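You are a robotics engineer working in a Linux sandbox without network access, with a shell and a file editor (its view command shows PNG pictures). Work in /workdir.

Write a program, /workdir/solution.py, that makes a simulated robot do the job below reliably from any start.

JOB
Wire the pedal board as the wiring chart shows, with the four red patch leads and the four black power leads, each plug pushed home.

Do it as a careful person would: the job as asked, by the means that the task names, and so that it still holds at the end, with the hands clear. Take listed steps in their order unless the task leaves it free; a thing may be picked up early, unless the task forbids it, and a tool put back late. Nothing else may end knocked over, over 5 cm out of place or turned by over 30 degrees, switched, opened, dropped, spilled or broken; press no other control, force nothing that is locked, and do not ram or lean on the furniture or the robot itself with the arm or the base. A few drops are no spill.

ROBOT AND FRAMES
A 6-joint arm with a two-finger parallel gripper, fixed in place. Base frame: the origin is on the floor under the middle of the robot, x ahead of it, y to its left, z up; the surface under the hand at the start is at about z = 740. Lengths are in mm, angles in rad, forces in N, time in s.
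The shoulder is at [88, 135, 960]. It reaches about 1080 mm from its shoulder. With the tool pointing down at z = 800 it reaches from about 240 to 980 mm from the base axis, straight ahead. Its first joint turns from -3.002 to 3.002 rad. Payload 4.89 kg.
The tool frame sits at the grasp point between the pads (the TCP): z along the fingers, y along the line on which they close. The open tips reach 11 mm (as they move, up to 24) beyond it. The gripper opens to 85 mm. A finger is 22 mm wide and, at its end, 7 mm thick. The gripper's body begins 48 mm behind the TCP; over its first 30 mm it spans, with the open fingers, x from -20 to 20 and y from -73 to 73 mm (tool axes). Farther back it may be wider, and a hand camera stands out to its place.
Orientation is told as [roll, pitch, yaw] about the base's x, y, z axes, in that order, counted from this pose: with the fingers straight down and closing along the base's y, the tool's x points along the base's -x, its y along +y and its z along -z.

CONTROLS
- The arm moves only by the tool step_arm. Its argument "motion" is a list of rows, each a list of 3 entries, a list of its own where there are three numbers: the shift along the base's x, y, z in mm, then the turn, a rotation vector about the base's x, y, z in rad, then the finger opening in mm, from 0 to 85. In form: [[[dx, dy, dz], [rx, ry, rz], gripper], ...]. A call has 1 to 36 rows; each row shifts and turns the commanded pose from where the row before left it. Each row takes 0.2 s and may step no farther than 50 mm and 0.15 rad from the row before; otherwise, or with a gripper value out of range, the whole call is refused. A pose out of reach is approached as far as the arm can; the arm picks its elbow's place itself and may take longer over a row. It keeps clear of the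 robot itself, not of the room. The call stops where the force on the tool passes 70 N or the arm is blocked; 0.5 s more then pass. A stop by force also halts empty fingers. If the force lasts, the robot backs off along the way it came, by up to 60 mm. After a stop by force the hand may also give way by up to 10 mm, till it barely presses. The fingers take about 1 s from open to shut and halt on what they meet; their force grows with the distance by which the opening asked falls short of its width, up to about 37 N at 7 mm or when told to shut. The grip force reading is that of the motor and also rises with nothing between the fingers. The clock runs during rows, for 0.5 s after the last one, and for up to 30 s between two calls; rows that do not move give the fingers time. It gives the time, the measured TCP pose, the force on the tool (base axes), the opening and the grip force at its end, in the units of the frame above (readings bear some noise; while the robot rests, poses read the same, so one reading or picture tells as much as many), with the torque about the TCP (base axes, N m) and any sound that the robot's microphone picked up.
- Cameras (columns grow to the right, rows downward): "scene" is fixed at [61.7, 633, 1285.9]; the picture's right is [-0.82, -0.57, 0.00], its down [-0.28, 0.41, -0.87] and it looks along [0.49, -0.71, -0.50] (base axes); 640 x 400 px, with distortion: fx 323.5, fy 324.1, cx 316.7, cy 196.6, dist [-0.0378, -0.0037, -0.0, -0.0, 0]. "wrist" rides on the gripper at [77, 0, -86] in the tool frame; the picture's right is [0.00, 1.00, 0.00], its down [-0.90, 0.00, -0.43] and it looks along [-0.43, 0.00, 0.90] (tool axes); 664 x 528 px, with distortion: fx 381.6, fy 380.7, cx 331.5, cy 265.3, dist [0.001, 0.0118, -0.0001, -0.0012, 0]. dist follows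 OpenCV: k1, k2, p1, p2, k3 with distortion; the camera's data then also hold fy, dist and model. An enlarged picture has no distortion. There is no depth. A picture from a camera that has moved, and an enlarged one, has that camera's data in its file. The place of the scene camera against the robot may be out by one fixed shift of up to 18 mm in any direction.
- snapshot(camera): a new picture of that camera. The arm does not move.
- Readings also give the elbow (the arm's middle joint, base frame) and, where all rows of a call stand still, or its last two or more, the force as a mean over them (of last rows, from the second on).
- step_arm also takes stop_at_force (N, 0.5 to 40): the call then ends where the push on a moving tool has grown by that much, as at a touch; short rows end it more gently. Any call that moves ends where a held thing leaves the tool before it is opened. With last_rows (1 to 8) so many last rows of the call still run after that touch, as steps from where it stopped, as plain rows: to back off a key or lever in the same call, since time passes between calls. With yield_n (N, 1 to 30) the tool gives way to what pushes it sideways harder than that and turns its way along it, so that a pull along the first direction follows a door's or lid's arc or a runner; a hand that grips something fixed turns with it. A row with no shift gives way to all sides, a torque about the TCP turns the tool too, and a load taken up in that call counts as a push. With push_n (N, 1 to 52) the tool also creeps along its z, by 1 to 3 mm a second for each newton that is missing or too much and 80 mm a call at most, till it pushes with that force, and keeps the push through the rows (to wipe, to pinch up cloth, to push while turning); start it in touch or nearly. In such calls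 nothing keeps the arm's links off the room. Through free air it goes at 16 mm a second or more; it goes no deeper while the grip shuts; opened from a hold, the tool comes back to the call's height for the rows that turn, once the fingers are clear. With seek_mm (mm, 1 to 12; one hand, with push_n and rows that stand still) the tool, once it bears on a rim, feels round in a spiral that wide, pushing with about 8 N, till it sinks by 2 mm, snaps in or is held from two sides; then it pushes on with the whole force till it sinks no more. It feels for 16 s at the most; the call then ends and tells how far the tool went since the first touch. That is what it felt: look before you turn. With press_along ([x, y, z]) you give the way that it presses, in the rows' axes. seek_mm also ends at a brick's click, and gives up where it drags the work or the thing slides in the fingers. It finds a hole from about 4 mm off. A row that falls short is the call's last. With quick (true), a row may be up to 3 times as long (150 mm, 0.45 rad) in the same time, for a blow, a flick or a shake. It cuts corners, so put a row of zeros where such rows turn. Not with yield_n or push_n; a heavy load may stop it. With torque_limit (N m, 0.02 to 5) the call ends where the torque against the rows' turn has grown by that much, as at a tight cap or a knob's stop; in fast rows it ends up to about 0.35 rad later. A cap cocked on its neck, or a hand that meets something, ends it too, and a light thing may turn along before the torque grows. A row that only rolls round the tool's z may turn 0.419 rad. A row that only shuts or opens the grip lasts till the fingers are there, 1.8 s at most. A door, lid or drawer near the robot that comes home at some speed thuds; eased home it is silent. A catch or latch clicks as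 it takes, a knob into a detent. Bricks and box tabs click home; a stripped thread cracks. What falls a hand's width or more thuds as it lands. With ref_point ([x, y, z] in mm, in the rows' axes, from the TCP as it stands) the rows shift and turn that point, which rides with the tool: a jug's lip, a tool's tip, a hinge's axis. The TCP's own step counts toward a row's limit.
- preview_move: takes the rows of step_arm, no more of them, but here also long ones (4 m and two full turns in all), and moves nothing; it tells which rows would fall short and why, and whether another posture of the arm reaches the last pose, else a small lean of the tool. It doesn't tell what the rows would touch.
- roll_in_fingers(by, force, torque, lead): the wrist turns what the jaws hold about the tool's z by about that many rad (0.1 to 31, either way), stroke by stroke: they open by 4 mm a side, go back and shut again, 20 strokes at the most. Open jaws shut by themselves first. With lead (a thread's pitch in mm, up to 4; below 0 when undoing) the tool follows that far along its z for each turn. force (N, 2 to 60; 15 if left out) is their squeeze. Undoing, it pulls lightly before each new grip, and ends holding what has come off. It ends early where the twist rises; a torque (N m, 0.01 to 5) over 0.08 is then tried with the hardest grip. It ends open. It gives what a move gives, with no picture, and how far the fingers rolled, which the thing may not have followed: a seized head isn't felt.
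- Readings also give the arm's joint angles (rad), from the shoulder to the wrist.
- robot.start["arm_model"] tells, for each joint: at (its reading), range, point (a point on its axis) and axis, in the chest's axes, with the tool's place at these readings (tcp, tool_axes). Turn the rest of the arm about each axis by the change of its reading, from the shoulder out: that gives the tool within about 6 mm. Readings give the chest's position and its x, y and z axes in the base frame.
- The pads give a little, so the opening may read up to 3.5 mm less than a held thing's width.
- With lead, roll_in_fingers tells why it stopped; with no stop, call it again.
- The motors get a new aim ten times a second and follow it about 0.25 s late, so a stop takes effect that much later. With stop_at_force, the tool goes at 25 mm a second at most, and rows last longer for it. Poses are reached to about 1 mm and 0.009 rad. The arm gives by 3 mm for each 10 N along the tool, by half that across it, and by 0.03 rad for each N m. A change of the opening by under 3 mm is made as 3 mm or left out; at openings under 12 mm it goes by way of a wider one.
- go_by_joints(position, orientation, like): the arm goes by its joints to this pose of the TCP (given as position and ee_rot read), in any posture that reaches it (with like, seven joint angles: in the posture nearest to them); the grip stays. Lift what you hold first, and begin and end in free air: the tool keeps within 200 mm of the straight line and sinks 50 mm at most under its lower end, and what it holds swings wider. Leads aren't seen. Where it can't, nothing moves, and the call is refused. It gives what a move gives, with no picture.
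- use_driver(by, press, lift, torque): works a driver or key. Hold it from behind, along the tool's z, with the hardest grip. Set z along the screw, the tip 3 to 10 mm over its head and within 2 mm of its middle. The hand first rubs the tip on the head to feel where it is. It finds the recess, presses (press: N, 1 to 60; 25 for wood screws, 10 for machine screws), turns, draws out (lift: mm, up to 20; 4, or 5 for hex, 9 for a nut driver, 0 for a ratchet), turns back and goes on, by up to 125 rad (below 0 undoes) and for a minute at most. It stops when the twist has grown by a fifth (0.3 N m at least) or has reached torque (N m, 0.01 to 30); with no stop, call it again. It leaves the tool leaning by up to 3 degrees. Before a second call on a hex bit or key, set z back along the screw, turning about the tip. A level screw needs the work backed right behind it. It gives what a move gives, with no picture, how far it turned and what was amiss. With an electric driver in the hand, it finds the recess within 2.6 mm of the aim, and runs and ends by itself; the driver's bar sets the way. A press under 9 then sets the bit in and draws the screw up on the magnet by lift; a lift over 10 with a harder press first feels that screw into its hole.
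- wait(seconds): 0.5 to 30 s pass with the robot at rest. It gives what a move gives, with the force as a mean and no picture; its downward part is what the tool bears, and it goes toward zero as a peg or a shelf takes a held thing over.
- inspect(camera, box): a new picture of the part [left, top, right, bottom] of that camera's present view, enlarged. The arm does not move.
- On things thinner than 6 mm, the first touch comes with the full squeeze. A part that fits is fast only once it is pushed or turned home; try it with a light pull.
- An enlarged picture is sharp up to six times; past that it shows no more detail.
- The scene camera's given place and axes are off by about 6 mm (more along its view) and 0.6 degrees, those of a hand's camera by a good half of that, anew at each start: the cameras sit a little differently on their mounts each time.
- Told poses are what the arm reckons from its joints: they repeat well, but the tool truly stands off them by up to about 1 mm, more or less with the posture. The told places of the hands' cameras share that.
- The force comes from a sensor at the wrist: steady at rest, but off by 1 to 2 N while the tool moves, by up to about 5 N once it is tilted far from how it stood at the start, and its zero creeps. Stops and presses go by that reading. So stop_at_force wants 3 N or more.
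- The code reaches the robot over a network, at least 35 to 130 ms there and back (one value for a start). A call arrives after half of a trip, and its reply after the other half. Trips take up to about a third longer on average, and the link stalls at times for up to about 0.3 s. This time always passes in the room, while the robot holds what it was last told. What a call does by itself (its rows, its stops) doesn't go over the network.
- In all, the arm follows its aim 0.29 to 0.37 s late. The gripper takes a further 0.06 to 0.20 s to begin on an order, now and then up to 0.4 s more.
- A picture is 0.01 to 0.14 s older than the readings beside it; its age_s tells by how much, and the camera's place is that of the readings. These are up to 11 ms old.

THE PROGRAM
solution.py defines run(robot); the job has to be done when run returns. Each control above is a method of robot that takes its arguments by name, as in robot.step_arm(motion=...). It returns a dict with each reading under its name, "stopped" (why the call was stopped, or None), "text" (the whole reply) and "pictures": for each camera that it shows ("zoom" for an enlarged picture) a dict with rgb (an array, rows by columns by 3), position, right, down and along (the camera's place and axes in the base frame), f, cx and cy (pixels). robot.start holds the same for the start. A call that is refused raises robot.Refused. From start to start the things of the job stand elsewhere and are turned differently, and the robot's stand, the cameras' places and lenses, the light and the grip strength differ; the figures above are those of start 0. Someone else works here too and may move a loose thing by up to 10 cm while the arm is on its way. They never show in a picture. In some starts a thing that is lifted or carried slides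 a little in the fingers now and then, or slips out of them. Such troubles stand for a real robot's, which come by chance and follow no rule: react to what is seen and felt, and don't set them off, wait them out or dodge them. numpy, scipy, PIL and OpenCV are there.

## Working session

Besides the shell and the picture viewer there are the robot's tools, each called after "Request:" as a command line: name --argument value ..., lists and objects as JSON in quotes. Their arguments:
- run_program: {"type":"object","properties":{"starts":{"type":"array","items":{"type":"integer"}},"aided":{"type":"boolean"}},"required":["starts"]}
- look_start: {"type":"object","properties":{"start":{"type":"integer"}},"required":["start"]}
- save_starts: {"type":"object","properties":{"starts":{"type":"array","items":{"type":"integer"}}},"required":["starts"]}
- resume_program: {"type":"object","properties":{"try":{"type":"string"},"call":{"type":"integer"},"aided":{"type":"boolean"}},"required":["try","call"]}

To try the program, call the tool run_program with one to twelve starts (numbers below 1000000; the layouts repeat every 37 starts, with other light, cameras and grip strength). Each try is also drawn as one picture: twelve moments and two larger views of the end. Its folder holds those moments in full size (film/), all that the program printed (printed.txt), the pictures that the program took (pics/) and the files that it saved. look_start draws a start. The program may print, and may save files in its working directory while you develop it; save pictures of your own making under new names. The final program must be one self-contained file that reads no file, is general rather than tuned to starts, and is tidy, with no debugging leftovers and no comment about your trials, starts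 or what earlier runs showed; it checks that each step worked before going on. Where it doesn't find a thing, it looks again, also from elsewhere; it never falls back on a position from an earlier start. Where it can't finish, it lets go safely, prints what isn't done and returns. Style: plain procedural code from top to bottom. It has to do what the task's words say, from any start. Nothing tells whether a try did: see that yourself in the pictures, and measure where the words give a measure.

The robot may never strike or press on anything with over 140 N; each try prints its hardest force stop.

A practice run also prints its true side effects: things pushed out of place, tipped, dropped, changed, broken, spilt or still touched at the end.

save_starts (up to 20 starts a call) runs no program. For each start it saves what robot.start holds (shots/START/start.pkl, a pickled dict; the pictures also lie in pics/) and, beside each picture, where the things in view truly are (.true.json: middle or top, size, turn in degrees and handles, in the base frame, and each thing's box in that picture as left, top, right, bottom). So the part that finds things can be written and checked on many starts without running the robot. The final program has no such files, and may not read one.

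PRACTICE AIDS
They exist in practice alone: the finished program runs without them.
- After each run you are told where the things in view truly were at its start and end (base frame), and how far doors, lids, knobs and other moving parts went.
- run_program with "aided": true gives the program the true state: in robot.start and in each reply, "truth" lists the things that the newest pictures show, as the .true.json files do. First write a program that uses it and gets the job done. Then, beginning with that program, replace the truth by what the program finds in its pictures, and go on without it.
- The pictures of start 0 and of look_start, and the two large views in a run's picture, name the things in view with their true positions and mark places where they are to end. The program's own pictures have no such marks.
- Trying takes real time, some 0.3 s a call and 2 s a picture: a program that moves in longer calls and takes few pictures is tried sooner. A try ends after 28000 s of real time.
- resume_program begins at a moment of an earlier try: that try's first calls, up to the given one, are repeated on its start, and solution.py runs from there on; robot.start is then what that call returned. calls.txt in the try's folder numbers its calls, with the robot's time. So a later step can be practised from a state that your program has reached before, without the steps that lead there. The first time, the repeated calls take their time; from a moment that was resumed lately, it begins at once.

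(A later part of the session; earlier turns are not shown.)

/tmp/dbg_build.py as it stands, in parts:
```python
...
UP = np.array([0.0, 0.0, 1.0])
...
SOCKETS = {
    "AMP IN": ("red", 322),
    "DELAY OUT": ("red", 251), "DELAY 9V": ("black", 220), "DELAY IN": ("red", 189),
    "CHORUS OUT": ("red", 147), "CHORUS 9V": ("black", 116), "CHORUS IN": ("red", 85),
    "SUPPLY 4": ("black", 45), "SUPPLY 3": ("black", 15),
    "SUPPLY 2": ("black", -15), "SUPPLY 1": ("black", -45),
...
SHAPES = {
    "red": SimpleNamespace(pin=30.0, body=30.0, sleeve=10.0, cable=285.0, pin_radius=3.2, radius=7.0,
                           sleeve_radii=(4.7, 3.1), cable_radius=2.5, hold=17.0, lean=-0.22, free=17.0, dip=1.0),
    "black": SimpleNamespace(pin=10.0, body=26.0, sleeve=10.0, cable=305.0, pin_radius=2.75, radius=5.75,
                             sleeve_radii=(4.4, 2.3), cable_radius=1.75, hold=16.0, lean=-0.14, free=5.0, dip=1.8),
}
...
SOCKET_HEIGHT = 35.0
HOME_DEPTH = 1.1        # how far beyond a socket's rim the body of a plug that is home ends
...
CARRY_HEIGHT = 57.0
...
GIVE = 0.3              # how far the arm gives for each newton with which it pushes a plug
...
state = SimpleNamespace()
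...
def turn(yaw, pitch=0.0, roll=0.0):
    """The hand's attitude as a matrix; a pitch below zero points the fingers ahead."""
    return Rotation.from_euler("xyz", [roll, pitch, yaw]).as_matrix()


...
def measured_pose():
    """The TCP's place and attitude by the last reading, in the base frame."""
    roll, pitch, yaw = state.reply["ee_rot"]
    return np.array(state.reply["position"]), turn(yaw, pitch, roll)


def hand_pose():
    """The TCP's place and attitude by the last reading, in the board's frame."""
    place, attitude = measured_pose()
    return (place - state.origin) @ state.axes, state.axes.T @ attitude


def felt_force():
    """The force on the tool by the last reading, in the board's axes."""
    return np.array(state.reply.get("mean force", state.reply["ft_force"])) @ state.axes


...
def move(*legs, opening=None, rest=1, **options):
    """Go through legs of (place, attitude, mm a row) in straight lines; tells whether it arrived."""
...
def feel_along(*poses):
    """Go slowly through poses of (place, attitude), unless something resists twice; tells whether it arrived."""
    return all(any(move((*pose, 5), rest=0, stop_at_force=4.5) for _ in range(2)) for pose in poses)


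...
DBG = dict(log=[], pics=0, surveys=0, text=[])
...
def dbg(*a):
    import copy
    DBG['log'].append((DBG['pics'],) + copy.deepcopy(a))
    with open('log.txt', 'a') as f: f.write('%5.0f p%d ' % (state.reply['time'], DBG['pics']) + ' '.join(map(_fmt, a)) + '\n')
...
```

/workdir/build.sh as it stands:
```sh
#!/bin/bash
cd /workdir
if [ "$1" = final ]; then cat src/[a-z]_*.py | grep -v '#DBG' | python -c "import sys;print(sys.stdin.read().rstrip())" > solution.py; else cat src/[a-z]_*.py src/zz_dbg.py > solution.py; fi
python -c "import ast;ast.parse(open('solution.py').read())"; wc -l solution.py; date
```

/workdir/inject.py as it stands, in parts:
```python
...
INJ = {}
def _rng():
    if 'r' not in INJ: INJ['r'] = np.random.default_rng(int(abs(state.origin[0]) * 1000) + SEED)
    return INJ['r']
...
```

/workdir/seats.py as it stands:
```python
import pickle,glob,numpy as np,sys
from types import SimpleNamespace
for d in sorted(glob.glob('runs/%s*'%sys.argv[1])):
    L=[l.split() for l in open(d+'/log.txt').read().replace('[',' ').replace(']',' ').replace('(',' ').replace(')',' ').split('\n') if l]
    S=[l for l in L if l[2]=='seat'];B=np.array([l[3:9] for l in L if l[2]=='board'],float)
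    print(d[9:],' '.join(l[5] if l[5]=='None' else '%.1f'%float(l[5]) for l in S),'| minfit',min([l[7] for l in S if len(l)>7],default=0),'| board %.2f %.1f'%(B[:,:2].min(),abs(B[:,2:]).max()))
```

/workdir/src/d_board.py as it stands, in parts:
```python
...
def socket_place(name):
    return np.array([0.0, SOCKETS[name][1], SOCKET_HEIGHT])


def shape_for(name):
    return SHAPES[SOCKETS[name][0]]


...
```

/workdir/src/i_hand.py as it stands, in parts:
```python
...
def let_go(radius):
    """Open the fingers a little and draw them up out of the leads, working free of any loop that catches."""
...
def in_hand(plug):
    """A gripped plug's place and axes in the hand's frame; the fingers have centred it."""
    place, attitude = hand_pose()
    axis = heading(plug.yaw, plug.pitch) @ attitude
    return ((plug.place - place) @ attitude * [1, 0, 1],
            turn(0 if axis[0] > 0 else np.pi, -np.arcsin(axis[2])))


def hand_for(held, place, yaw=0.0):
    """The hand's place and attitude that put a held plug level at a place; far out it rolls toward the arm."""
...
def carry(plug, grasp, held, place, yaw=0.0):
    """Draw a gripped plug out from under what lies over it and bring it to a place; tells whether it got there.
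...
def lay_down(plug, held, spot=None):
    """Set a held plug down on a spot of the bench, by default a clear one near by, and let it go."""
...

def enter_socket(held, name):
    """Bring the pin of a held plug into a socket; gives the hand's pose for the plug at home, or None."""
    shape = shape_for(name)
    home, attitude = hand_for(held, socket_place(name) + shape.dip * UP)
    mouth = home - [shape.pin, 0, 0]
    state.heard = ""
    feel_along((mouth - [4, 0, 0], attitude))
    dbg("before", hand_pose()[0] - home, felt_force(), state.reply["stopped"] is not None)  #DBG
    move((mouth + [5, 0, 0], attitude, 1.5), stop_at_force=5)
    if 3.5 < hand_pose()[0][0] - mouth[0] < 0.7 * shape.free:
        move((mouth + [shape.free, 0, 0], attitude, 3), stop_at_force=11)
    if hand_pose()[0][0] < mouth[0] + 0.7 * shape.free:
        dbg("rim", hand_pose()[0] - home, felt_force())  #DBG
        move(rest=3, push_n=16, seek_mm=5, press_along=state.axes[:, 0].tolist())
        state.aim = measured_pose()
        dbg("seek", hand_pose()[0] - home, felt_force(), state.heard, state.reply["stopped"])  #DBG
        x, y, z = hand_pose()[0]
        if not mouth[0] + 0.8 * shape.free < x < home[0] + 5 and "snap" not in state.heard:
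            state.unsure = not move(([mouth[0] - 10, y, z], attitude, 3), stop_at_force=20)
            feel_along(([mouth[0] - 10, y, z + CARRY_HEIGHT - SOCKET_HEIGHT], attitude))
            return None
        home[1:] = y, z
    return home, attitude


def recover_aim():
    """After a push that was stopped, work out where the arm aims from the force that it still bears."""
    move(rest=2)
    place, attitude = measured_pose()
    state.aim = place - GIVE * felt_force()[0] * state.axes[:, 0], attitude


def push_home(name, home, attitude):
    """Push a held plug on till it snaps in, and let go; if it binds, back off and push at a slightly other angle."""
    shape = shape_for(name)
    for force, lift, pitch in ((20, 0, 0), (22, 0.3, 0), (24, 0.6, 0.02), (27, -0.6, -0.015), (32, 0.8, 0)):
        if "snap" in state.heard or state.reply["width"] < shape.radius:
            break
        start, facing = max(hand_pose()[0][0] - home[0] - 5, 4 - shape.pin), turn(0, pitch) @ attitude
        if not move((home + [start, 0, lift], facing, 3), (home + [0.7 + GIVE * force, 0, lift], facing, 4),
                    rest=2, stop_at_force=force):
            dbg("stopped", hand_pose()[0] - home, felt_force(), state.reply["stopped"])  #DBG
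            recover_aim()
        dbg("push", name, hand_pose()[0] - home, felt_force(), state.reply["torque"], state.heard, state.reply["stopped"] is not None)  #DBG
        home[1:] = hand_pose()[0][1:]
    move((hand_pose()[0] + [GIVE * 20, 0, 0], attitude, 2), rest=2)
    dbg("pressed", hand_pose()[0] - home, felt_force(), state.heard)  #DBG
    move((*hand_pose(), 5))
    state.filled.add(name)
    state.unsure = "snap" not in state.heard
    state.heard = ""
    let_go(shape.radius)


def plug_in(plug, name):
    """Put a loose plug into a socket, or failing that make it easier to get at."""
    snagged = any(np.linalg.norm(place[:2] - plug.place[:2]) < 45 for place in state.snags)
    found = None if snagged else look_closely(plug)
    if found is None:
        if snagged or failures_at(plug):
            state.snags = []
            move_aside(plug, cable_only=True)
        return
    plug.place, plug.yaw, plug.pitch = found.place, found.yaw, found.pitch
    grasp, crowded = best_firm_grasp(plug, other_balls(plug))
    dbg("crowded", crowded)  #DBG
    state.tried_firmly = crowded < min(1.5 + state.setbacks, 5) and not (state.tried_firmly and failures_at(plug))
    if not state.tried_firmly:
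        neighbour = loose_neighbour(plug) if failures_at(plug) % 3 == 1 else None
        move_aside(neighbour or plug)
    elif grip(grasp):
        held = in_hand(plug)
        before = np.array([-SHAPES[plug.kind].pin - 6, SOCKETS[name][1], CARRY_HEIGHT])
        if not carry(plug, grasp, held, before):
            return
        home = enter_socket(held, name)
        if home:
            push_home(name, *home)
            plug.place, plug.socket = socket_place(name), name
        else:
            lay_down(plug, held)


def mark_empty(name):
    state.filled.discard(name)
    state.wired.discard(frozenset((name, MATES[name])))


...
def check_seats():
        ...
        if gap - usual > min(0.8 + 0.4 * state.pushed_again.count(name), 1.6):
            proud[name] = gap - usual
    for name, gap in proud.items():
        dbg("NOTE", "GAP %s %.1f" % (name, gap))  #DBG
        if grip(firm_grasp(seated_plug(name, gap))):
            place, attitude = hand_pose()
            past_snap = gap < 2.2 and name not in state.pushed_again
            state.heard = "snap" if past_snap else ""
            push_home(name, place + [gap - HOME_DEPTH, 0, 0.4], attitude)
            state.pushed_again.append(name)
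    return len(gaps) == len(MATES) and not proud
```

```bash
cd /workdir && cp -r src /tmp/src_041 && python - <<'EOF'
from ed import *
s=open('src/i_hand.py').read()
a=s.index('def enter_socket'); b=s.index('def recover_aim')
s=s[:a]+'''def enter_socket(shape, home, attitude):
    """Bring a held plug's pin into its socket and tell whether it went in. Home is the hand's place with the
    plug pushed home; where the hole has to be felt for, home is corrected."""
    mouth = home - [shape.pin, 0, 0]
    state.heard = ""
    feel_along((mouth - [4, 0, 0], attitude))
    dbg("before", hand_pose()[0] - home, felt_force(), state.reply["stopped"] is not None)  #DBG
    move((mouth + [5, 0, 0], attitude, 1.5), stop_at_force=5)
    if 3.5 < hand_pose()[0][0] - mouth[0] < 0.7 * shape.free:
        move((mouth + [shape.free, 0, 0], attitude, 3), stop_at_force=11)
    if hand_pose()[0][0] >= mouth[0] + 0.7 * shape.free:
        return True
    dbg("rim", hand_pose()[0] - home, felt_force())  #DBG
    move(rest=3, push_n=16, seek_mm=5, press_along=state.axes[:, 0].tolist())
    state.aim = measured_pose()
    dbg("seek", hand_pose()[0] - home, felt_force(), state.heard, state.reply["stopped"])  #DBG
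    place = hand_pose()[0]
    home[1:] = place[1:]
    return mouth[0] + 0.8 * shape.free < place[0] < home[0] + 5 or "snap" in state.heard


'''+s[b:]
a=s.index('def push_home'); b=s.index('def plug_in')
s=s[:a]+'''def pin_is_held():
    """Whether the pin of the plug in the fingers is in a socket: then it can't be moved to either side."""
    place, attitude = hand_pose()
    for side in (-4, 4):
        if feel_along((place + [0, side, 0], attitude)):
            dbg("NOTE", "PINFREE")  #DBG
            return False
        dbg("side", hand_pose()[0] - place, felt_force())  #DBG
        move((place, attitude, 2))
    dbg("NOTE", "PINHELD")  #DBG
    return True


def push_home(shape, home, attitude):
    """Push a held plug on till it snaps in; if it binds, back off and push at a slightly other angle.
    Tells whether the socket holds it."""
    for force, lift, pitch in ((20, 0, 0), (22, 0.3, 0), (24, 0.6, 0.02), (27, -0.6, -0.015), (32, 0.8, 0)):
        if "snap" in state.heard or state.reply["width"] < shape.radius:
            break
        start, facing = max(hand_pose()[0][0] - home[0] - 5, 4 - shape.pin), turn(0, pitch) @ attitude
        if not move((home + [start, 0, lift], facing, 3), (home + [0.7 + GIVE * force, 0, lift], facing, 4),
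                    rest=2, stop_at_force=force):
            dbg("stopped", hand_pose()[0] - home, felt_force(), state.reply["stopped"])  #DBG
            recover_aim()
        dbg("push", "A B", hand_pose()[0] - home, felt_force(), state.reply["torque"], state.heard, state.reply["stopped"] is not None)  #DBG
        home[1:] = hand_pose()[0][1:]
    move((hand_pose()[0] + [GIVE * 20, 0, 0], attitude, 2), rest=2)
    dbg("pressed", hand_pose()[0] - home, felt_force(), state.heard)  #DBG
    move((*hand_pose(), 5))
    state.unsure, state.heard = "snap" not in state.heard, ""
    return not state.unsure or pin_is_held()


def insert(plug, grasp, name):
    """Take a gripped plug to a socket and push it home; if it misses, lay it down again."""
    shape, held = SHAPES[plug.kind], in_hand(plug)
    if not carry(plug, grasp, held, np.array([-shape.pin - 6, SOCKETS[name][1], CARRY_HEIGHT])):
        return
    home, attitude = hand_for(held, socket_place(name) + shape.dip * UP)
    if enter_socket(shape, home, attitude) and push_home(shape, home, attitude):
        plug.place, plug.socket = socket_place(name), name
        state.filled.add(name)
        let_go(shape.radius)
    else:
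        clear = home - [shape.pin + 10, 0, 0]
        state.unsure |= not move((clear, attitude, 3), stop_at_force=20)
        feel_along((clear + (CARRY_HEIGHT - SOCKET_HEIGHT) * UP, attitude))
        lay_down(plug, held)


'''+s[b:]
a=s.index('''        held = in_hand(plug)
        before ='''); b=s.index('def mark_empty')
s=s[:a]+'''        insert(plug, grasp, name)


'''+s[b:]
s=s.replace('''            push_home(name, place + [gap - HOME_DEPTH, 0, 0.4], attitude)
''','''            push_home(shape_for(name), place + [gap - HOME_DEPTH, 0, 0.4], attitude)
            let_go(shape_for(name).radius)
''')
open('src/i_hand.py','w').write(s)
EOF
./build.sh; cat resume.py; cat inject.py; cat summ.py
```

```text
1423 solution.py
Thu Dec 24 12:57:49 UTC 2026
import sys,pickle,re,os
# resume.py RUN_DIR SURVEY_NO : appends a practice entry point to the debug build, prints the call number
d='runs/'+sys.argv[1];n=int(sys.argv[2]);os.system('./build.sh >/dev/null')
log=pickle.load(open(d+'/log.pkl','rb'));e=[e for e in log if e[1]=='SURVEY' and e[2]==n][0][5]
o,a,m=getattr(e,'cal',None) or pickle.load(open(d+'/cal.pkl','rb'))
t=float([l for l in open(d+'/log.txt') if ' SURVEY %d '%n in l][0].split()[0])
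calls=[l.split() for l in open(d+'/calls.txt')]
c=[int(c[0]) for c in calls if c[3]=='step_arm' and float(c[1])<t+.5][-1]
open('solution.py','a').write('''
_find = find_board
def find_board():
    if state.pedal_tops: return _find()
    state.origin,state.axes,state.mount=np.array(%r),np.array(%r),np.array(%r)
    state.filled=set(%r)
_begin = begin
def begin(robot):
    robot.start["pictures"]=robot.snapshot(camera="wrist")["pictures"]
    _begin(robot)
'''%(o.tolist(),a.tolist(),m.tolist(),sorted(e.filled)))
print(sys.argv[1],'call',c)

_carry, _in_hand = carry, in_hand
INJ = {}
def _rng():
    if 'r' not in INJ: INJ['r'] = np.random.default_rng(int(abs(state.origin[0]) * 1000) + SEED)
    return INJ['r']
def in_hand(plug):
    p, a = _in_hand(plug)
    r = _rng()
    if r.random() < P_SLIDE:
        d = np.array([r.uniform(-5, 5), 0, r.uniform(-1, 4)]); t = r.uniform(-0.12, 0.12)
        dbg("NOTE", "slide(%.0f,%.0f,%.2f)" % (d[0], d[2], t))
        c = p - a[:, 0] * 16
        return c + turn(0, t) @ (p - c) + d, turn(0, t) @ a
    return p, a
def carry(plug, grasp, held, place, yaw=0.0):
    r = _rng()
    if r.random() < P_DROP:
        s = min(r.uniform(0.1, 1.2), 1)
        dbg("NOTE", "drop%.1f" % s)
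        mid = plug.place + s * (place - plug.place); mid[2] = place[2]
        _carry(plug, grasp, held, mid, plug.yaw + s * (yaw - plug.yaw))
        set_fingers(24); set_fingers(0)
        feel_along(hand_for(held, place, yaw))
        return False
    return _carry(plug, grasp, held, place, yaw)
import sys,glob,pickle,numpy as np,os
from types import SimpleNamespace
# one line per run: for each job  survey#:socket + flags
for d in sorted(sum([glob.glob('runs/%s*'%a) for a in sys.argv[1:]],[]),key=lambda d:(d[:8],int(d.split('start')[1]))):
    if not os.path.exists(d+'/log.pkl'): print(d,'no log');continue
    log=pickle.load(open(d+'/log.pkl','rb'));o='';n=0
    for e in log:
        k=e[1]
        if k=='SURVEY':
            n=e[2]
            if e[3]!=8:o+=' [%d:%dleads]'%(n,e[3])
        elif k=='JOB': a,b=e[3].split();o+=' %d:%s%s'%(n,a[:2].title(),b[0])
        elif k=='close' and e[4]<.45:o+='/fit%.2f'%e[4]
        elif k=='aside':o+='/ASIDE'+('c' if e[4]<2.6 else '')
        elif k=='down':
            if np.any(e[3]):o+='/SIDE' if e[3][2] else '/sw'
            if e[4][2]>2.2:o+='/blk%.0f'%e[4][2]
        elif k=='grip' and not(11<e[2]<12 or 13.3<e[2]<14.3):o+='/w%.1f'%e[2]
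        elif k=='carried' and (not e[3] or e[4]<2):o+='/CARRY%s'%('drop' if e[4]<9 else 'stop')
        elif k=='seek':o+='/s'+('' if 'snap' in e[4] else '%.0f'%e[2][0])
        elif k=='push':o+='+' if 'snap' in e[6] else '-'
        elif k=='END':o+=' END%d'%e[2]
        elif k=='NOTE':o+='/'+str(e[2])
    p=open(d+'/printed.txt').read().strip()[-200:]
    print(d[5:],o,'OK' if p.startswith('All eight') else '| '+p)
```

```bash
cd /workdir && cat > inject4.py <<'EOF'

_enter, _send = enter_socket, send
def enter_socket(shape, home, attitude):
    r = _rng().random(); INJ['deaf'] = False
    if r < 0.15 and shape.pin < 20:
        dbg("NOTE", "fakemiss")
        home[1:] += (_rng().choice([-3, 3]), 7)
        state.heard = ""
        feel_along((home - [shape.pin + 4, 0, 0], attitude), (home, attitude))
        return True
    if r > 0.88:
        dbg("NOTE", "deaf"); INJ['deaf'] = True
    return _enter(shape, home, attitude)
def send(rows, **o):
    ok = _send(rows, **o)
    if INJ.get('deaf'): state.heard = state.heard.replace('snap', '')
    return ok
EOF
./build.sh; (echo; echo "SEED,P_SLIDE,P_DROP=5,0.25,0.06"; cat inject.py inject4.py) >> solution.py; python -c "import ast;ast.parse(open('solution.py').read())"
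```

```text
1423 solution.py
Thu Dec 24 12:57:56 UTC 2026
```

Request:
run_program --starts '[444,447,450,453,457,462]' --aided true

```text
start 444: the program ran to its end; ended at 1004 s after 572 calls; force stops 0; side effects: none; picture: runs/042_start444/film.png
truly, at the start (base frame, mm): red patch lead middle [440.0, -735.0, 743.0]; red patch plug middle [542.0, -754.0, 747.0], turned -89.0 degrees; red patch plug middle [541.0, -712.0, 747.0], turned -89.0 degrees; black power lead middle [515.0, -656.0, 742.0]; black power plug middle [612.0, -673.0, 746.0], turned -88.0 degrees; black power plug middle [611.0, -631.0, 746.0], turned -88.0 degrees; black power lead middle [521.0, -579.0, 742.0]; black power plug middle [620.0, -588.0, 746.0], turned -83.0 degrees; black power plug middle [615.0, -546.0, 746.0], turned -83.0 degrees; red patch lead middle [475.0, -483.0, 743.0]; red patch plug middle [577.0, -497.0, 747.0], turned -86.0 degrees; red patch plug middle [575.0, -455.0, 747.0], turned -86.0 degrees; black power lead middle [502.0, -411.0, 742.0]; black power plug middle [601.0, -418.0, 746.0], turned -82.0 degrees; black power plug middle [595.0, -376.0, 746.0], turned -82.0 degrees; red patch lead middle [520.0, -304.0, 743.0]
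truly, at the end (base frame, mm): red patch lead middle [574.0, -661.0, 765.0]; red patch plug middle [674.0, -687.0, 775.0], turned -92.0 degrees; red patch plug middle [676.0, -645.0, 775.0], turned -92.0 degrees; black power lead middle [581.0, -578.0, 761.0]; black power plug middle [669.0, -614.0, 775.0], turned -92.0 degrees; black power plug middle [673.0, -513.0, 775.0], turned -92.0 degrees; black power lead middle [584.0, -618.0, 763.0]; black power plug middle [665.0, -718.0, 775.0], turned -93.0 degrees; black power plug middle [672.0, -543.0, 775.0], turned -92.0 degrees; red patch lead middle [591.0, -495.0, 763.0]; red patch plug middle [678.0, -583.0, 775.0], turned -93.0 degrees; red patch plug middle [685.0, -414.0, 775.0], turned -92.0 degrees; black power lead middle [583.0, -428.0, 757.0]; black power plug middle [674.0, -483.0, 775.0], turned -93.0 degrees; black power plug middle [678.0, -382.0, 775.0], turned -92.0 degrees; red patch lead middle [588.0, -327.0, 764.0]
All eight leads are wired as the chart shows, each plug home.

start 447: the program ran to its end; ended at 1148 s after 684 calls; force stops 0; side effects: none; picture: runs/042_start447/film.png
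truly, at the start (base frame, mm): red patch lead middle [459.0, -781.0, 743.0]; red patch plug middle [557.0, -747.0, 747.0], turned -59.0 degrees; red patch plug middle [535.0, -711.0, 747.0], turned -59.0 degrees; black power lead middle [462.0, -611.0, 743.0]; black power plug middle [553.0, -633.0, 746.0], turned -85.0 degrees; black power plug middle [565.0, -594.0, 746.0], turned -90.0 degrees; black power lead middle [521.0, -606.0, 742.0]; black power plug middle [620.0, -623.0, 746.0], turned -88.0 degrees; black power plug middle [616.0, -581.0, 746.0], turned -89.0 degrees; red patch lead middle [467.0, -464.0, 743.0]; red patch plug middle [566.0, -495.0, 747.0], turned -96.0 degrees; red patch plug middle [570.0, -454.0, 747.0], turned -96.0 degrees; black power lead middle [508.0, -390.0, 742.0]; black power plug middle [606.0, -408.0, 746.0], turned -89.0 degrees; black power plug middle [605.0, -366.0, 746.0], turned -89.0 degrees; red patch lead middle [455.0, -315.0, 743.0]
truly, at the end (base frame, mm): red patch lead middle [597.0, -650.0, 764.0]; red patch plug middle [699.0, -667.0, 775.0], turned -87.0 degrees; red patch plug middle [697.0, -625.0, 775.0], turned -87.0 degrees; black power lead middle [603.0, -614.0, 759.0]; black power plug middle [692.0, -698.0, 775.0], turned -88.0 degrees; black power plug middle [684.0, -523.0, 775.0], turned -87.0 degrees; black power lead middle [592.0, -548.0, 758.0]; black power plug middle [688.0, -594.0, 775.0], turned -87.0 degrees; black power plug middle [683.0, -493.0, 775.0], turned -87.0 degrees; red patch lead middle [600.0, -482.0, 765.0]; red patch plug middle [694.0, -562.0, 775.0], turned -88.0 degrees; red patch plug middle [687.0, -393.0, 775.0], turned -87.0 degrees; black power lead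 middle [586.0, -415.0, 758.0]; black power plug middle [682.0, -463.0, 775.0], turned -88.0 degrees; black power plug middle [677.0, -362.0, 775.0], turned -87.0 degrees; red patch lead middle [582.0, -315.0, 764.0]
All eight leads are wired as the chart shows, each plug home.

start 450: the program ran to its end; ended at 1014 s after 586 calls; force stops 0; side effects: none; picture: runs/042_start450/film.png
truly, at the start (base frame, mm): red patch lead middle [503.0, -703.0, 745.0]; red patch plug middle [580.0, -774.0, 747.0], turned -121.0 degrees; red patch plug middle [600.0, -738.0, 747.0], turned -121.0 degrees; black power lead middle [468.0, -660.0, 742.0]; black power plug middle [566.0, -676.0, 746.0], turned -94.0 degrees; black power plug middle [564.0, -638.0, 746.0], turned -88.0 degrees; black power lead middle [510.0, -593.0, 742.0]; black power plug middle [609.0, -591.0, 746.0], turned -76.0 degrees; black power plug middle [600.0, -550.0, 746.0], turned -76.0 degrees; red patch lead middle [490.0, -465.0, 743.0]; red patch plug middle [588.0, -498.0, 747.0], turned -97.0 degrees; red patch plug middle [593.0, -456.0, 747.0], turned -97.0 degrees; black power lead middle [508.0, -380.0, 742.0]; black power plug middle [606.0, -398.0, 746.0], turned -88.0 degrees; black power plug middle [604.0, -356.0, 746.0], turned -88.0 degrees; red patch lead middle [500.0, -302.0, 743.0]
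truly, at the end (base frame, mm): red patch lead middle [561.0, -654.0, 764.0]; red patch plug middle [662.0, -679.0, 775.0], turned -92.0 degrees; red patch plug middle [663.0, -637.0, 775.0], turned -92.0 degrees; black power lead middle [567.0, -568.0, 760.0]; black power plug middle [656.0, -606.0, 775.0], turned -92.0 degrees; black power plug middle [659.0, -505.0, 775.0], turned -91.0 degrees; black power lead middle [573.0, -606.0, 759.0]; black power plug middle [652.0, -710.0, 775.0], turned -92.0 degrees; black power plug middle [658.0, -535.0, 775.0], turned -92.0 degrees; red patch lead middle [577.0, -487.0, 762.0]; red patch plug middle [665.0, -575.0, 775.0], turned -93.0 degrees; red patch plug middle [670.0, -406.0, 775.0], turned -91.0 degrees; black power lead middle [568.0, -424.0, 759.0]; black power plug middle [660.0, -475.0, 775.0], turned -92.0 degrees; black power plug middle [663.0, -374.0, 775.0], turned -91.0 degrees; red patch lead middle [572.0, -320.0, 764.0]
All eight leads are wired as the chart shows, each plug home.

start 453: the program ran to its end; ended at 983 s after 565 calls; force stops 0; side effects: none; picture: runs/042_start453/film.png
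truly, at the start (base frame, mm): red patch lead middle [520.0, -760.0, 743.0]; red patch plug middle [623.0, -759.0, 747.0], turned -77.0 degrees; red patch plug middle [614.0, -718.0, 747.0], turned -78.0 degrees; black power lead middle [561.0, -638.0, 742.0]; black power plug middle [659.0, -652.0, 746.0], turned -86.0 degrees; black power plug middle [656.0, -610.0, 746.0], turned -86.0 degrees; black power lead middle [510.0, -560.0, 742.0]; black power plug middle [609.0, -571.0, 746.0], turned -84.0 degrees; black power plug middle [604.0, -529.0, 746.0], turned -84.0 degrees; red patch lead middle [542.0, -456.0, 743.0]; red patch plug middle [642.0, -482.0, 747.0], turned -93.0 degrees; red patch plug middle [644.0, -440.0, 747.0], turned -93.0 degrees; black power lead middle [562.0, -387.0, 742.0]; black power plug middle [661.0, -400.0, 746.0], turned -85.0 degrees; black power plug middle [657.0, -359.0, 746.0], turned -85.0 degrees; red patch lead middle [518.0, -296.0, 743.0]
truly, at the end (base frame, mm): red patch lead middle [637.0, -683.0, 764.0]; red patch plug middle [739.0, -701.0, 775.0], turned -88.0 degrees; red patch plug middle [738.0, -659.0, 775.0], turned -88.0 degrees; black power lead middle [644.0, -648.0, 758.0]; black power plug middle [732.0, -732.0, 775.0], turned -88.0 degrees; black power plug middle [725.0, -558.0, 775.0], turned -87.0 degrees; black power lead middle [633.0, -581.0, 758.0]; black power plug middle [728.0, -628.0, 775.0], turned -88.0 degrees; black power plug middle [724.0, -527.0, 775.0], turned -87.0 degrees; red patch lead middle [641.0, -516.0, 763.0]; red patch plug middle [735.0, -597.0, 775.0], turned -88.0 degrees; red patch plug middle [728.0, -427.0, 775.0], turned -87.0 degrees; black power lead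 middle [627.0, -452.0, 759.0]; black power plug middle [723.0, -497.0, 775.0], turned -88.0 degrees; black power plug middle [719.0, -397.0, 775.0], turned -87.0 degrees; red patch lead middle [624.0, -349.0, 764.0]
All eight leads are wired as the chart shows, each plug home.

start 457: the program ran to its end; ended at 1048 s after 642 calls; force stops 0; side effects: none; picture: runs/042_start457/film.png
truly, at the start (base frame, mm): red patch lead middle [507.0, -829.0, 743.0]; red patch plug middle [606.0, -795.0, 747.0], turned -59.0 degrees; red patch plug middle [584.0, -759.0, 747.0], turned -59.0 degrees; black power lead middle [449.0, -659.0, 742.0]; black power plug middle [545.0, -683.0, 746.0], turned -92.0 degrees; black power plug middle [547.0, -641.0, 746.0], turned -92.0 degrees; black power lead middle [563.0, -625.0, 742.0]; black power plug middle [637.0, -695.0, 746.0], turned -100.0 degrees; black power plug middle [644.0, -654.0, 746.0], turned -100.0 degrees; red patch lead middle [512.0, -542.0, 743.0]; red patch plug middle [616.0, -544.0, 747.0], turned -79.0 degrees; red patch plug middle [608.0, -503.0, 747.0], turned -79.0 degrees; black power lead middle [515.0, -439.0, 742.0]; black power plug middle [612.0, -460.0, 746.0], turned -90.0 degrees; black power plug middle [612.0, -418.0, 746.0], turned -90.0 degrees; red patch lead middle [498.0, -360.0, 743.0]
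truly, at the end (base frame, mm): red patch lead middle [591.0, -703.0, 764.0]; red patch plug middle [693.0, -722.0, 775.0], turned -88.0 degrees; red patch plug middle [692.0, -680.0, 775.0], turned -89.0 degrees; black power lead middle [597.0, -667.0, 761.0]; black power plug middle [685.0, -753.0, 775.0], turned -90.0 degrees; black power plug middle [681.0, -579.0, 775.0], turned -88.0 degrees; black power lead middle [592.0, -581.0, 762.0]; black power plug middle [683.0, -649.0, 775.0], turned -89.0 degrees; black power plug middle [680.0, -549.0, 775.0], turned -88.0 degrees; red patch lead middle [598.0, -536.0, 762.0]; red patch plug middle [690.0, -618.0, 775.0], turned -89.0 degrees; red patch plug middle [686.0, -449.0, 775.0], turned -88.0 degrees; black power lead middle [585.0, -469.0, 757.0]; black power plug middle [680.0, -518.0, 775.0], turned -89.0 degrees; black power plug middle [677.0, -418.0, 775.0], turned -88.0 degrees; red patch lead middle [583.0, -369.0, 764.0]
All eight leads are wired as the chart shows, each plug home.

start 462: the program ran to its end; ended at 1468 s after 913 calls; force stops 0; side effects: none; picture: runs/042_start462/film.png
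truly, at the start (base frame, mm): red patch lead middle [429.0, -664.0, 743.0]; red patch plug middle [529.0, -690.0, 747.0], turned -92.0 degrees; red patch plug middle [531.0, -648.0, 747.0], turned -92.0 degrees; black power lead middle [517.0, -532.0, 743.0]; black power plug middle [589.0, -603.0, 746.0], turned -123.0 degrees; black power plug middle [608.0, -566.0, 746.0], turned -122.0 degrees; black power lead middle [514.0, -485.0, 743.0]; black power plug middle [605.0, -521.0, 746.0], turned -99.0 degrees; black power plug middle [614.0, -480.0, 746.0], turned -98.0 degrees; red patch lead middle [497.0, -407.0, 743.0]; red patch plug middle [596.0, -440.0, 747.0], turned -97.0 degrees; red patch plug middle [600.0, -398.0, 747.0], turned -97.0 degrees; black power lead middle [478.0, -338.0, 742.0]; black power plug middle [575.0, -356.0, 746.0], turned -89.0 degrees; black power plug middle [574.0, -314.0, 746.0], turned -89.0 degrees; red patch lead middle [477.0, -240.0, 743.0]
truly, at the end (base frame, mm): red patch lead middle [586.0, -625.0, 764.0]; red patch plug middle [687.0, -648.0, 775.0], turned -90.0 degrees; red patch plug middle [687.0, -606.0, 775.0], turned -90.0 degrees; black power lead middle [597.0, -530.0, 763.0]; black power plug middle [679.0, -574.0, 775.0], turned 89.0 degrees; black power plug middle [680.0, -474.0, 775.0], turned 90.0 degrees; black power lead middle [593.0, -589.0, 759.0]; black power plug middle [678.0, -678.0, 775.0], turned -92.0 degrees; black power plug middle [679.0, -504.0, 775.0], turned -90.0 degrees; red patch lead middle [600.0, -460.0, 759.0]; red patch plug middle [687.0, -543.0, 775.0], turned -91.0 degrees; red patch plug middle [689.0, -374.0, 775.0], turned -90.0 degrees; black power lead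 middle [586.0, -394.0, 758.0]; black power plug middle [680.0, -444.0, 775.0], turned -91.0 degrees; black power plug middle [680.0, -343.0, 775.0], turned -90.0 degrees; red patch lead middle [588.0, -291.0, 764.0]
All eight leads are wired as the chart shows, each plug home.
```

```bash
cd /workdir; python summ.py 042; grep -h ' side ' runs/042*/log.txt | head -30; python seats.py 042 | awk '{n=NF; printf "%s:",$1; for(i=n-22;i<=n;i++) printf " %s",$i; print ""}'
```

```text
042_start444  0:Su3/slide(2,-0,-0.02)+ 1:Ch9/deaf/s1-----/PINHELD 3:ChO/drop0.8 4:Dr9/sw/s 5:Su1/s 6:PhO+ 7:ChI/sw/slide(1,2,-0.11)/s-20 8:ChI/drop1.0/BOARDMOVED 9:ChI/ASIDEc/w4.3 10:ChI/sw/deaf-----/PINHELD 12:ChO/slide(-4,1,0.05)/s-11+ 13:DeI/s0+ 14:Su2/s 15:Ph9+ 16:PhI+ 17:DrO+ 18:Su4/s 19:De9/s 20:DeO-+ 21:AmI/slide(1,3,-0.08)/s-7+ END16 OK
042_start447  0:ChO+ 1:DeI/slide(-5,2,-0.05)/s-11+ 2:Su2/slide(1,1,0.00)/fakemiss-----/PINFREE 4:Su2/sw/s 5:Ph9/s 6:Su1/ASIDE/w7.5 7:Su1/sw/s 8:Dr9/slide(4,4,0.03)-+ 9:Ch9/slide(1,1,0.01)+ 10:Su3/s 11:PhO/deaf-----/PINHELD/GAP DRIVE 9V 1.0/PINHELD 14:ChI/sw/slide(0,2,0.01)-+ 15:PhI/deaf/s-8-----/PINHELD/BOARDMOVED 17:DrO/sw/deaf-----/PINHELD/BOARDMOVED 19:Su4/slide(3,2,-0.01)+ 20:De9/drop0.6 21:De9/sw/s 22:DeO+ 23:AmI/s1+ END16 OK
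042_start450  0:Su1/s 1:Dr9+ 2:Su3/slide(-2,1,-0.01)/fakemiss-----/PINFREE 4:Su3/sw/s 5:Ch9/s 6:PhO/deaf-----/PINHELD 8:ChI/sw/deaf-----/PINHELD 10:Su2/sw/s 11:Ph9/SIDE/s 12:ChO/slide(1,2,-0.05)/s-10+ 13:DeI/sw+ 14:PhI/slide(-4,-0,0.11)/s-23 15:PhI+ 16:DrO+ 17:Su4+ 18:De9/s 19:DeO+ 20:AmI-+ END16 OK
042_start453  0:Su1/slide(2,1,-0.08)/s 1:Dr9/s 2:Ph9/fakemiss-----/PINFREE/BOARDMOVED/BOARDMOVED 4:Su2/sw/s 5:Ph9+ 6:PhO/deaf-----/PINHELD 8:ChI/sw+ 9:Su3/slide(3,-1,0.06)+ 10:Ch9/slide(-0,2,-0.05)/s 11:ChO/sw+ 12:DeI+ 13:PhI-+/BOARDMOVED 14:DrO/deaf-----/PINHELD/BOARDMOVED 16:Su4/s 17:De9/slide(5,1,0.02)+ 18:DeO/slide(1,0,0.01)+ 19:AmI+ END16 OK
042_start457  0:Su3/slide(-0,-0,-0.03)/s-1+ 1:Ch9/deaf/s1-----/PINHELD 3:PhO+ 4:ChI/sw+ 5:ChO+ 6:DeI+ 7:Su4/deaf/s2-----/PINHELD 9:De9/s 10:Su2/s 11:Ph9/deaf-----/PINHELD 13:Su1/s 14:Dr9/slide(-0,1,-0.12)/s-3-+/BOARDMOVED 15:PhI/deaf-----/PINHELD/BOARDMOVED 17:DrO/slide(3,3,-0.04)/s-20 18:DrO/sw/s-7+ 19:AmI/deaf-----/PINHELD [21:7leads] 22:DeO+ END16 OK
042_start462  0:Dr9/fakemiss-----/PINFREE/BOARDMOVED/BOARDMOVED 2:Su1/s 3:Dr9/s/BOARDMOVED 4:ChI+ 5:PhO/slide(-1,3,-0.09)/s-19 6:PhO/drop0.8 7:PhO/ASIDE 8:PhO/sw+ 9:Su3/slide(1,0,0.10)/s 10:Ch9/slide(1,-0,-0.11)/s-1-+ 11:ChO/slide(4,1,-0.07)/s-5---+ 12:DeI+ 13:Su2/deaf/s2-----/PINHELD 15:Ph9/slide(1,2,0.04)+/BOARDMOVED 16:PhI+ 17:DrO+ 18:Su4/drop0.8 19:De9/fakemiss-----/PINFREE/BOARDMOVED [20:7leads] [22:7leads] 23:De9/sw/deaf/s2-----/PINHELD/BOARDMOVED 25:Su4/SIDE/drop0.2 26:Su4/ASIDE/slide(-2,3,-0.03) 27:Su4/slide(-3,2,0.10)/fakemiss-----/PINFREE/BOARDMOVED 29:Su4/ASIDE 30:Su4/sw/s 31:DeO+ 32:AmI/slide(3,0,0.11)/s-16-----/PINHELD/BOARDMOVED/BOARDMOVED/GAP AMP IN 13.2--+/BOARDMOVED END16 OK
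  119 p8 side [ 0.  -0.1  0. ] [-0.53  0.78 -0.2 ]
  122 p8 side [-0.01  0.2   0.  ] [-0.17 -0.61 -0.8 ]
  484 p58 side [ 0.   0.  -0.1] [-0.14  1.   -1.1 ]
  487 p58 side [-0.01  0.2   0.  ] [-0.05 -1.3  -0.4 ]
  586 p62 side [-0.01 -0.2  -0.1 ] [ 0.52  0.48 -0.9 ]
  590 p62 side [0.01 0.3  0.1 ] [-1.65 -1.03 -0.7 ]
  632 p80 side [-0.1  0.   0. ] [ 0.33  0.59 -0.2 ]
  636 p80 side [-0.29  0.31  0.  ] [ 0.45 -1.12  0.  ]
  778 p106 side [-0.1 -0.1  0. ] [-0.2  -0.09 -1.3 ]
  781 p106 side [-0.08  0.4   0.1 ] [-0.37 -1.59 -3.3 ]
  865 p128 side [-0.1  0.   0. ] [-0.42 -0.38 -0.6 ]
  868 p128 side [-0.09  0.3   0.  ] [-0.05 -1.2  -0.7 ]
  342 p42 side [-0.09 -0.2   0.  ] [-0.22  0.69  0.2 ]
  345 p42 side [-0.11  0.3   0.  ] [ 0.22 -0.59  0.8 ]
  425 p64 side [ 0.  -0.1 -0.1] [-0.75  1.68 -0.2 ]
  428 p64 side [-0.01  0.3  -0.1 ] [-0.15 -1.61 -0.4 ]
  364 p42 side [-0.01 -0.2  -0.1 ] [-0.55  1.72 -0.4 ]
  367 p42 side [-0.09  0.3  -0.1 ] [-0.83 -1.08 -0.3 ]
  735 p88 side [-0.  -0.1 -0.1] [-0.94  1.73  0.1 ]
  738 p88 side [-0.09  0.3  -0.1 ] [-1.43 -0.75  0.1 ]
  126 p8 side [-0.  -0.1  0. ] [-0.07  1.3   0.7 ]
  129 p8 side [0.  0.2 0.1] [-0.21 -0.3   0.6 ]
  400 p46 side [-0.1  0.   0. ] [ 0.35  2.29 -1.  ]
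  403 p46 side [-0.1  0.1  0. ] [-0.02 -0.9   0.5 ]
  568 p76 side [-0.1  0.   0. ] [-0.58  1.01 -0.1 ]
  572 p76 side [-0.1  0.2  0. ] [ 0.08 -1.1   0.8 ]
  753 p106 side [-0.  -0.1  0. ] [-1.06  2.02 -3.7 ]
  756 p106 side [-0.08  0.8   0.2 ] [-0.96  1.72 -2.7 ]
  948 p136 side [-0.11 -0.2  -0.1 ] [-0.66  1.42 -0.4 ]
  951 p136 side [-0.09  0.5   0.1 ] [-0.8   0.02 -0.7 ]
start444: 1.0 0.8 0.8 1.0 1.0 0.8 1.0 0.5 1.2 1.0 1.0 0.8 0.8 1.0 1.0 0.8 | minfit 0.02 | board 0.96 1.1
start447: 0.5 0.8 1.0 1.2 0.8 1.0 1.0 1.0 1.2 1.0 1.2 1.2 1.8 2.2 2.0 1.8 | minfit 0.02 | board 0.97 1.9
start450: 1.0 1.2 1.0 1.2 1.0 0.8 1.2 1.0 1.2 1.0 1.5 1.8 1.8 1.8 1.5 1.8 | minfit 0.60 | board 0.95 0.5
start453: 1.8 1.5 1.2 1.5 1.2 0.8 1.0 0.8 1.2 1.0 0.8 1.2 1.5 1.5 1.5 1.0 | minfit 0.56 | board 0.93 9.0
start457: 1.0 1.0 1.0 1.0 1.0 1.0 0.5 1.0 1.0 0.8 1.2 1.2 1.2 1.0 1.5 1.2 | minfit 0.02 | board 0.95 2.2
start462: 1.2 1.0 1.0 1.0 0.8 0.8 1.0 1.0 0.8 1.0 0.8 1.0 1.2 1.5 1.5 1.5 | minfit 0.54 | board 0.96 12.4
```

```bash
cd /workdir && ./build.sh final && grep -n -i -E 'dbg|debug|pickle|open\(|imwrite|truth|trial|start [0-9]' solution.py; awk 'length>120{print FILENAME": "FNR": "length}' solution.py; python - <<'EOF'
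import ast,builtins,symtable,re
src=open('solution.py').read()
import solution
def walk(t):
    for s in t.get_symbols():
        if s.is_global() and s.is_referenced() and not hasattr(solution,s.get_name()) and not hasattr(builtins,s.get_name()): print('undefined',s.get_name(),t.get_name())
        if t.get_type()=='function' and s.is_local() and not s.is_referenced() and s.get_name()!='_' and not any(s.get_name() in c.get_identifiers() for c in t.get_children()) and not s.get_name().startswith('.'): print('unused local',s.get_name(),t.get_name())
    for c in t.get_children(): walk(c)
walk(symtable.symtable(src,'s','exec'))
for n in ast.parse(src).body:
    names=[n.name] if isinstance(n,(ast.FunctionDef,ast.ClassDef)) else [t.id for t in getattr(n,'targets',[]) if isinstance(t,ast.Name)]
    for k in names:
        if len(re.findall(r'\b%s\b'%k,src))<2: print('unused',k)
EOF
cp solution.py /tmp/solution_043.py; rm -rf __pycache__
```

```text
1343 solution.py
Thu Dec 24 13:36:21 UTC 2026
undefined link top
undefined side top
undefined x top
undefined y top
undefined z top
unused local places spot_pedals
unused local reach fit_board
unused local seen fit_board
unused local picture follow_board
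unused local margin follow_board
unused local one strangeness
unused local other strangeness
unused local kind hidden_plugs
unused local shown hidden_plugs
unused local maps survey
unused local plug other_balls
unused local skip other_balls
unused local plug loose_neighbour
unused local z trailing_plugs
unused local lag trailing_plugs
unused local balls genexpr
unused local kind doubtful_sockets
```

Request:
run_program --starts '[520,525,533,541]'

```text
start 520: the program ran to its end; ended at 789 s after 419 calls; force stops 0; side effects: none; picture: runs/043_start520/film.png
truly, at the start (base frame, mm): red patch lead middle [566.0, -719.0, 743.0]; red patch plug middle [669.0, -732.0, 747.0], turned -86.0 degrees; red patch plug middle [666.0, -691.0, 747.0], turned -86.0 degrees; black power lead middle [524.0, -631.0, 742.0]; black power plug middle [619.0, -657.0, 746.0], turned -93.0 degrees; black power plug middle [621.0, -615.0, 746.0], turned -93.0 degrees; black power lead middle [593.0, -587.0, 742.0]; black power plug middle [691.0, -611.0, 746.0], turned -85.0 degrees; black power plug middle [687.0, -569.0, 746.0], turned -85.0 degrees; red patch lead middle [544.0, -453.0, 743.0]; red patch plug middle [639.0, -495.0, 747.0], turned -102.0 degrees; red patch plug middle [648.0, -454.0, 747.0], turned -102.0 degrees; black power lead middle [565.0, -389.0, 742.0]; black power plug middle [662.0, -410.0, 746.0], turned -90.0 degrees; black power plug middle [662.0, -368.0, 746.0], turned -90.0 degrees; red patch lead middle [522.0, -319.0, 743.0]
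truly, at the end (base frame, mm): red patch lead middle [631.0, -655.0, 763.0]; red patch plug middle [732.0, -677.0, 775.0], turned -90.0 degrees; red patch plug middle [732.0, -635.0, 775.0], turned -90.0 degrees; black power lead middle [637.0, -620.0, 765.0]; black power plug middle [724.0, -708.0, 775.0], turned -90.0 degrees; black power plug middle [723.0, -533.0, 775.0], turned -90.0 degrees; black power lead middle [630.0, -547.0, 758.0]; black power plug middle [723.0, -604.0, 775.0], turned -90.0 degrees; black power plug middle [723.0, -503.0, 775.0], turned -89.0 degrees; red patch lead middle [640.0, -489.0, 762.0]; red patch plug middle [731.0, -572.0, 775.0], turned -90.0 degrees; red patch plug middle [730.0, -403.0, 775.0], turned -89.0 degrees; black power lead middle [628.0, -423.0, 759.0]; black power plug middle [722.0, -473.0, 775.0], turned -90.0 degrees; black power plug middle [722.0, -372.0, 775.0], turned -89.0 degrees; red patch lead middle [629.0, -321.0, 764.0]
All eight leads are wired as the chart shows, each plug home.

start 525: the program ran to its end; ended at 792 s after 425 calls; force stops 0; side effects: none; picture: runs/043_start525/film.png
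truly, at the start (base frame, mm): red patch lead middle [455.0, -697.0, 743.0]; red patch plug middle [551.0, -736.0, 747.0], turned -101.0 degrees; red patch plug middle [558.0, -695.0, 747.0], turned -101.0 degrees; black power lead middle [448.0, -597.0, 742.0]; black power plug middle [541.0, -631.0, 746.0], turned -98.0 degrees; black power plug middle [547.0, -590.0, 746.0], turned -98.0 degrees; black power lead middle [531.0, -569.0, 742.0]; black power plug middle [625.0, -607.0, 746.0], turned -79.0 degrees; black power plug middle [617.0, -566.0, 746.0], turned -79.0 degrees; red patch lead middle [475.0, -500.0, 743.0]; red patch plug middle [579.0, -495.0, 747.0], turned -75.0 degrees; red patch plug middle [569.0, -454.0, 747.0], turned -75.0 degrees; black power lead middle [488.0, -404.0, 742.0]; black power plug middle [587.0, -404.0, 746.0], turned -78.0 degrees; black power plug middle [579.0, -363.0, 746.0], turned -78.0 degrees; red patch lead middle [490.0, -305.0, 743.0]
truly, at the end (base frame, mm): red patch lead middle [562.0, -647.0, 765.0]; red patch plug middle [662.0, -671.0, 775.0], turned -91.0 degrees; red patch plug middle [663.0, -629.0, 775.0], turned -91.0 degrees; black power lead middle [565.0, -558.0, 761.0]; black power plug middle [656.0, -598.0, 775.0], turned -91.0 degrees; black power plug middle [658.0, -497.0, 775.0], turned -91.0 degrees; black power lead middle [578.0, -594.0, 762.0]; black power plug middle [653.0, -702.0, 775.0], turned -92.0 degrees; black power plug middle [657.0, -527.0, 775.0], turned -91.0 degrees; red patch lead middle [576.0, -480.0, 762.0]; red patch plug middle [665.0, -567.0, 775.0], turned -92.0 degrees; red patch plug middle [669.0, -397.0, 775.0], turned -91.0 degrees; black power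 lead middle [567.0, -414.0, 757.0]; black power plug middle [659.0, -467.0, 775.0], turned -92.0 degrees; black power plug middle [661.0, -366.0, 775.0], turned -91.0 degrees; red patch lead middle [570.0, -313.0, 764.0]
All eight leads are wired as the chart shows, each plug home.

start 533: the program ran to its end; ended at 785 s after 416 calls; force stops 0; side effects: none; picture: runs/043_start533/film.png
truly, at the start (base frame, mm): red patch lead middle [498.0, -824.0, 743.0]; red patch plug middle [601.0, -822.0, 747.0], turned -77.0 degrees; red patch plug middle [592.0, -781.0, 747.0], turned -77.0 degrees; black power lead middle [485.0, -723.0, 742.0]; black power plug middle [584.0, -719.0, 746.0], turned -75.0 degrees; black power plug middle [574.0, -678.0, 746.0], turned -75.0 degrees; black power lead middle [508.0, -609.0, 742.0]; black power plug middle [605.0, -632.0, 746.0], turned -91.0 degrees; black power plug middle [606.0, -591.0, 746.0], turned -91.0 degrees; red patch lead middle [516.0, -519.0, 743.0]; red patch plug middle [617.0, -546.0, 747.0], turned -93.0 degrees; red patch plug middle [619.0, -504.0, 747.0], turned -93.0 degrees; black power lead middle [488.0, -426.0, 742.0]; black power plug middle [579.0, -464.0, 746.0], turned -100.0 degrees; black power plug middle [587.0, -423.0, 746.0], turned -100.0 degrees; red patch lead middle [511.0, -350.0, 743.0]
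truly, at the end (base frame, mm): red patch lead middle [570.0, -722.0, 765.0]; red patch plug middle [671.0, -743.0, 775.0], turned -89.0 degrees; red patch plug middle [671.0, -701.0, 775.0], turned -89.0 degrees; black power lead middle [573.0, -638.0, 760.0]; black power plug middle [662.0, -670.0, 775.0], turned -89.0 degrees; black power plug middle [661.0, -569.0, 775.0], turned -89.0 degrees; black power lead middle [577.0, -678.0, 762.0]; black power plug middle [663.0, -774.0, 775.0], turned -90.0 degrees; black power plug middle [661.0, -599.0, 775.0], turned -89.0 degrees; red patch lead middle [579.0, -553.0, 761.0]; red patch plug middle [670.0, -638.0, 775.0], turned -90.0 degrees; red patch plug middle [669.0, -469.0, 775.0], turned -89.0 degrees; black power lead middle [567.0, -491.0, 759.0]; black power plug middle [661.0, -539.0, 775.0], turned -90.0 degrees; black power plug middle [660.0, -438.0, 775.0], turned -89.0 degrees; red patch lead middle [567.0, -387.0, 764.0]
All eight leads are wired as the chart shows, each plug home.

start 541: the program ran to its end; ended at 827 s after 431 calls; force stops 0; side effects: none; picture: runs/043_start541/film.png
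truly, at the start (base frame, mm): red patch lead middle [503.0, -706.0, 743.0]; red patch plug middle [602.0, -736.0, 747.0], turned -95.0 degrees; red patch plug middle [606.0, -695.0, 747.0], turned -95.0 degrees; black power lead middle [452.0, -581.0, 742.0]; black power plug middle [549.0, -601.0, 746.0], turned -89.0 degrees; black power plug middle [549.0, -559.0, 746.0], turned -89.0 degrees; black power lead middle [523.0, -581.0, 743.0]; black power plug middle [618.0, -600.0, 746.0], turned -89.0 degrees; black power plug middle [618.0, -558.0, 746.0], turned -89.0 degrees; red patch lead middle [456.0, -473.0, 743.0]; red patch plug middle [558.0, -491.0, 747.0], turned -89.0 degrees; red patch plug middle [557.0, -449.0, 747.0], turned -89.0 degrees; black power lead middle [478.0, -409.0, 742.0]; black power plug middle [577.0, -413.0, 746.0], turned -80.0 degrees; black power plug middle [570.0, -372.0, 746.0], turned -80.0 degrees; red patch lead middle [495.0, -309.0, 743.0]
truly, at the end (base frame, mm): red patch lead middle [575.0, -670.0, 761.0]; red patch plug middle [675.0, -696.0, 775.0], turned -92.0 degrees; red patch plug middle [676.0, -654.0, 775.0], turned -92.0 degrees; black power lead middle [578.0, -569.0, 758.0]; black power plug middle [669.0, -623.0, 775.0], turned -92.0 degrees; black power plug middle [673.0, -522.0, 775.0], turned -92.0 degrees; black power lead middle [582.0, -637.0, 764.0]; black power plug middle [665.0, -727.0, 775.0], turned -93.0 degrees; black power plug middle [672.0, -552.0, 775.0], turned -91.0 degrees; red patch lead middle [591.0, -504.0, 763.0]; red patch plug middle [679.0, -592.0, 775.0], turned -93.0 degrees; red patch plug middle [685.0, -423.0, 775.0], turned -92.0 degrees; black power lead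 middle [583.0, -440.0, 759.0]; black power plug middle [674.0, -492.0, 775.0], turned -92.0 degrees; black power plug middle [678.0, -391.0, 775.0], turned -92.0 degrees; red patch lead middle [588.0, -336.0, 764.0]
All eight leads are wired as the chart shows, each plug home.
```

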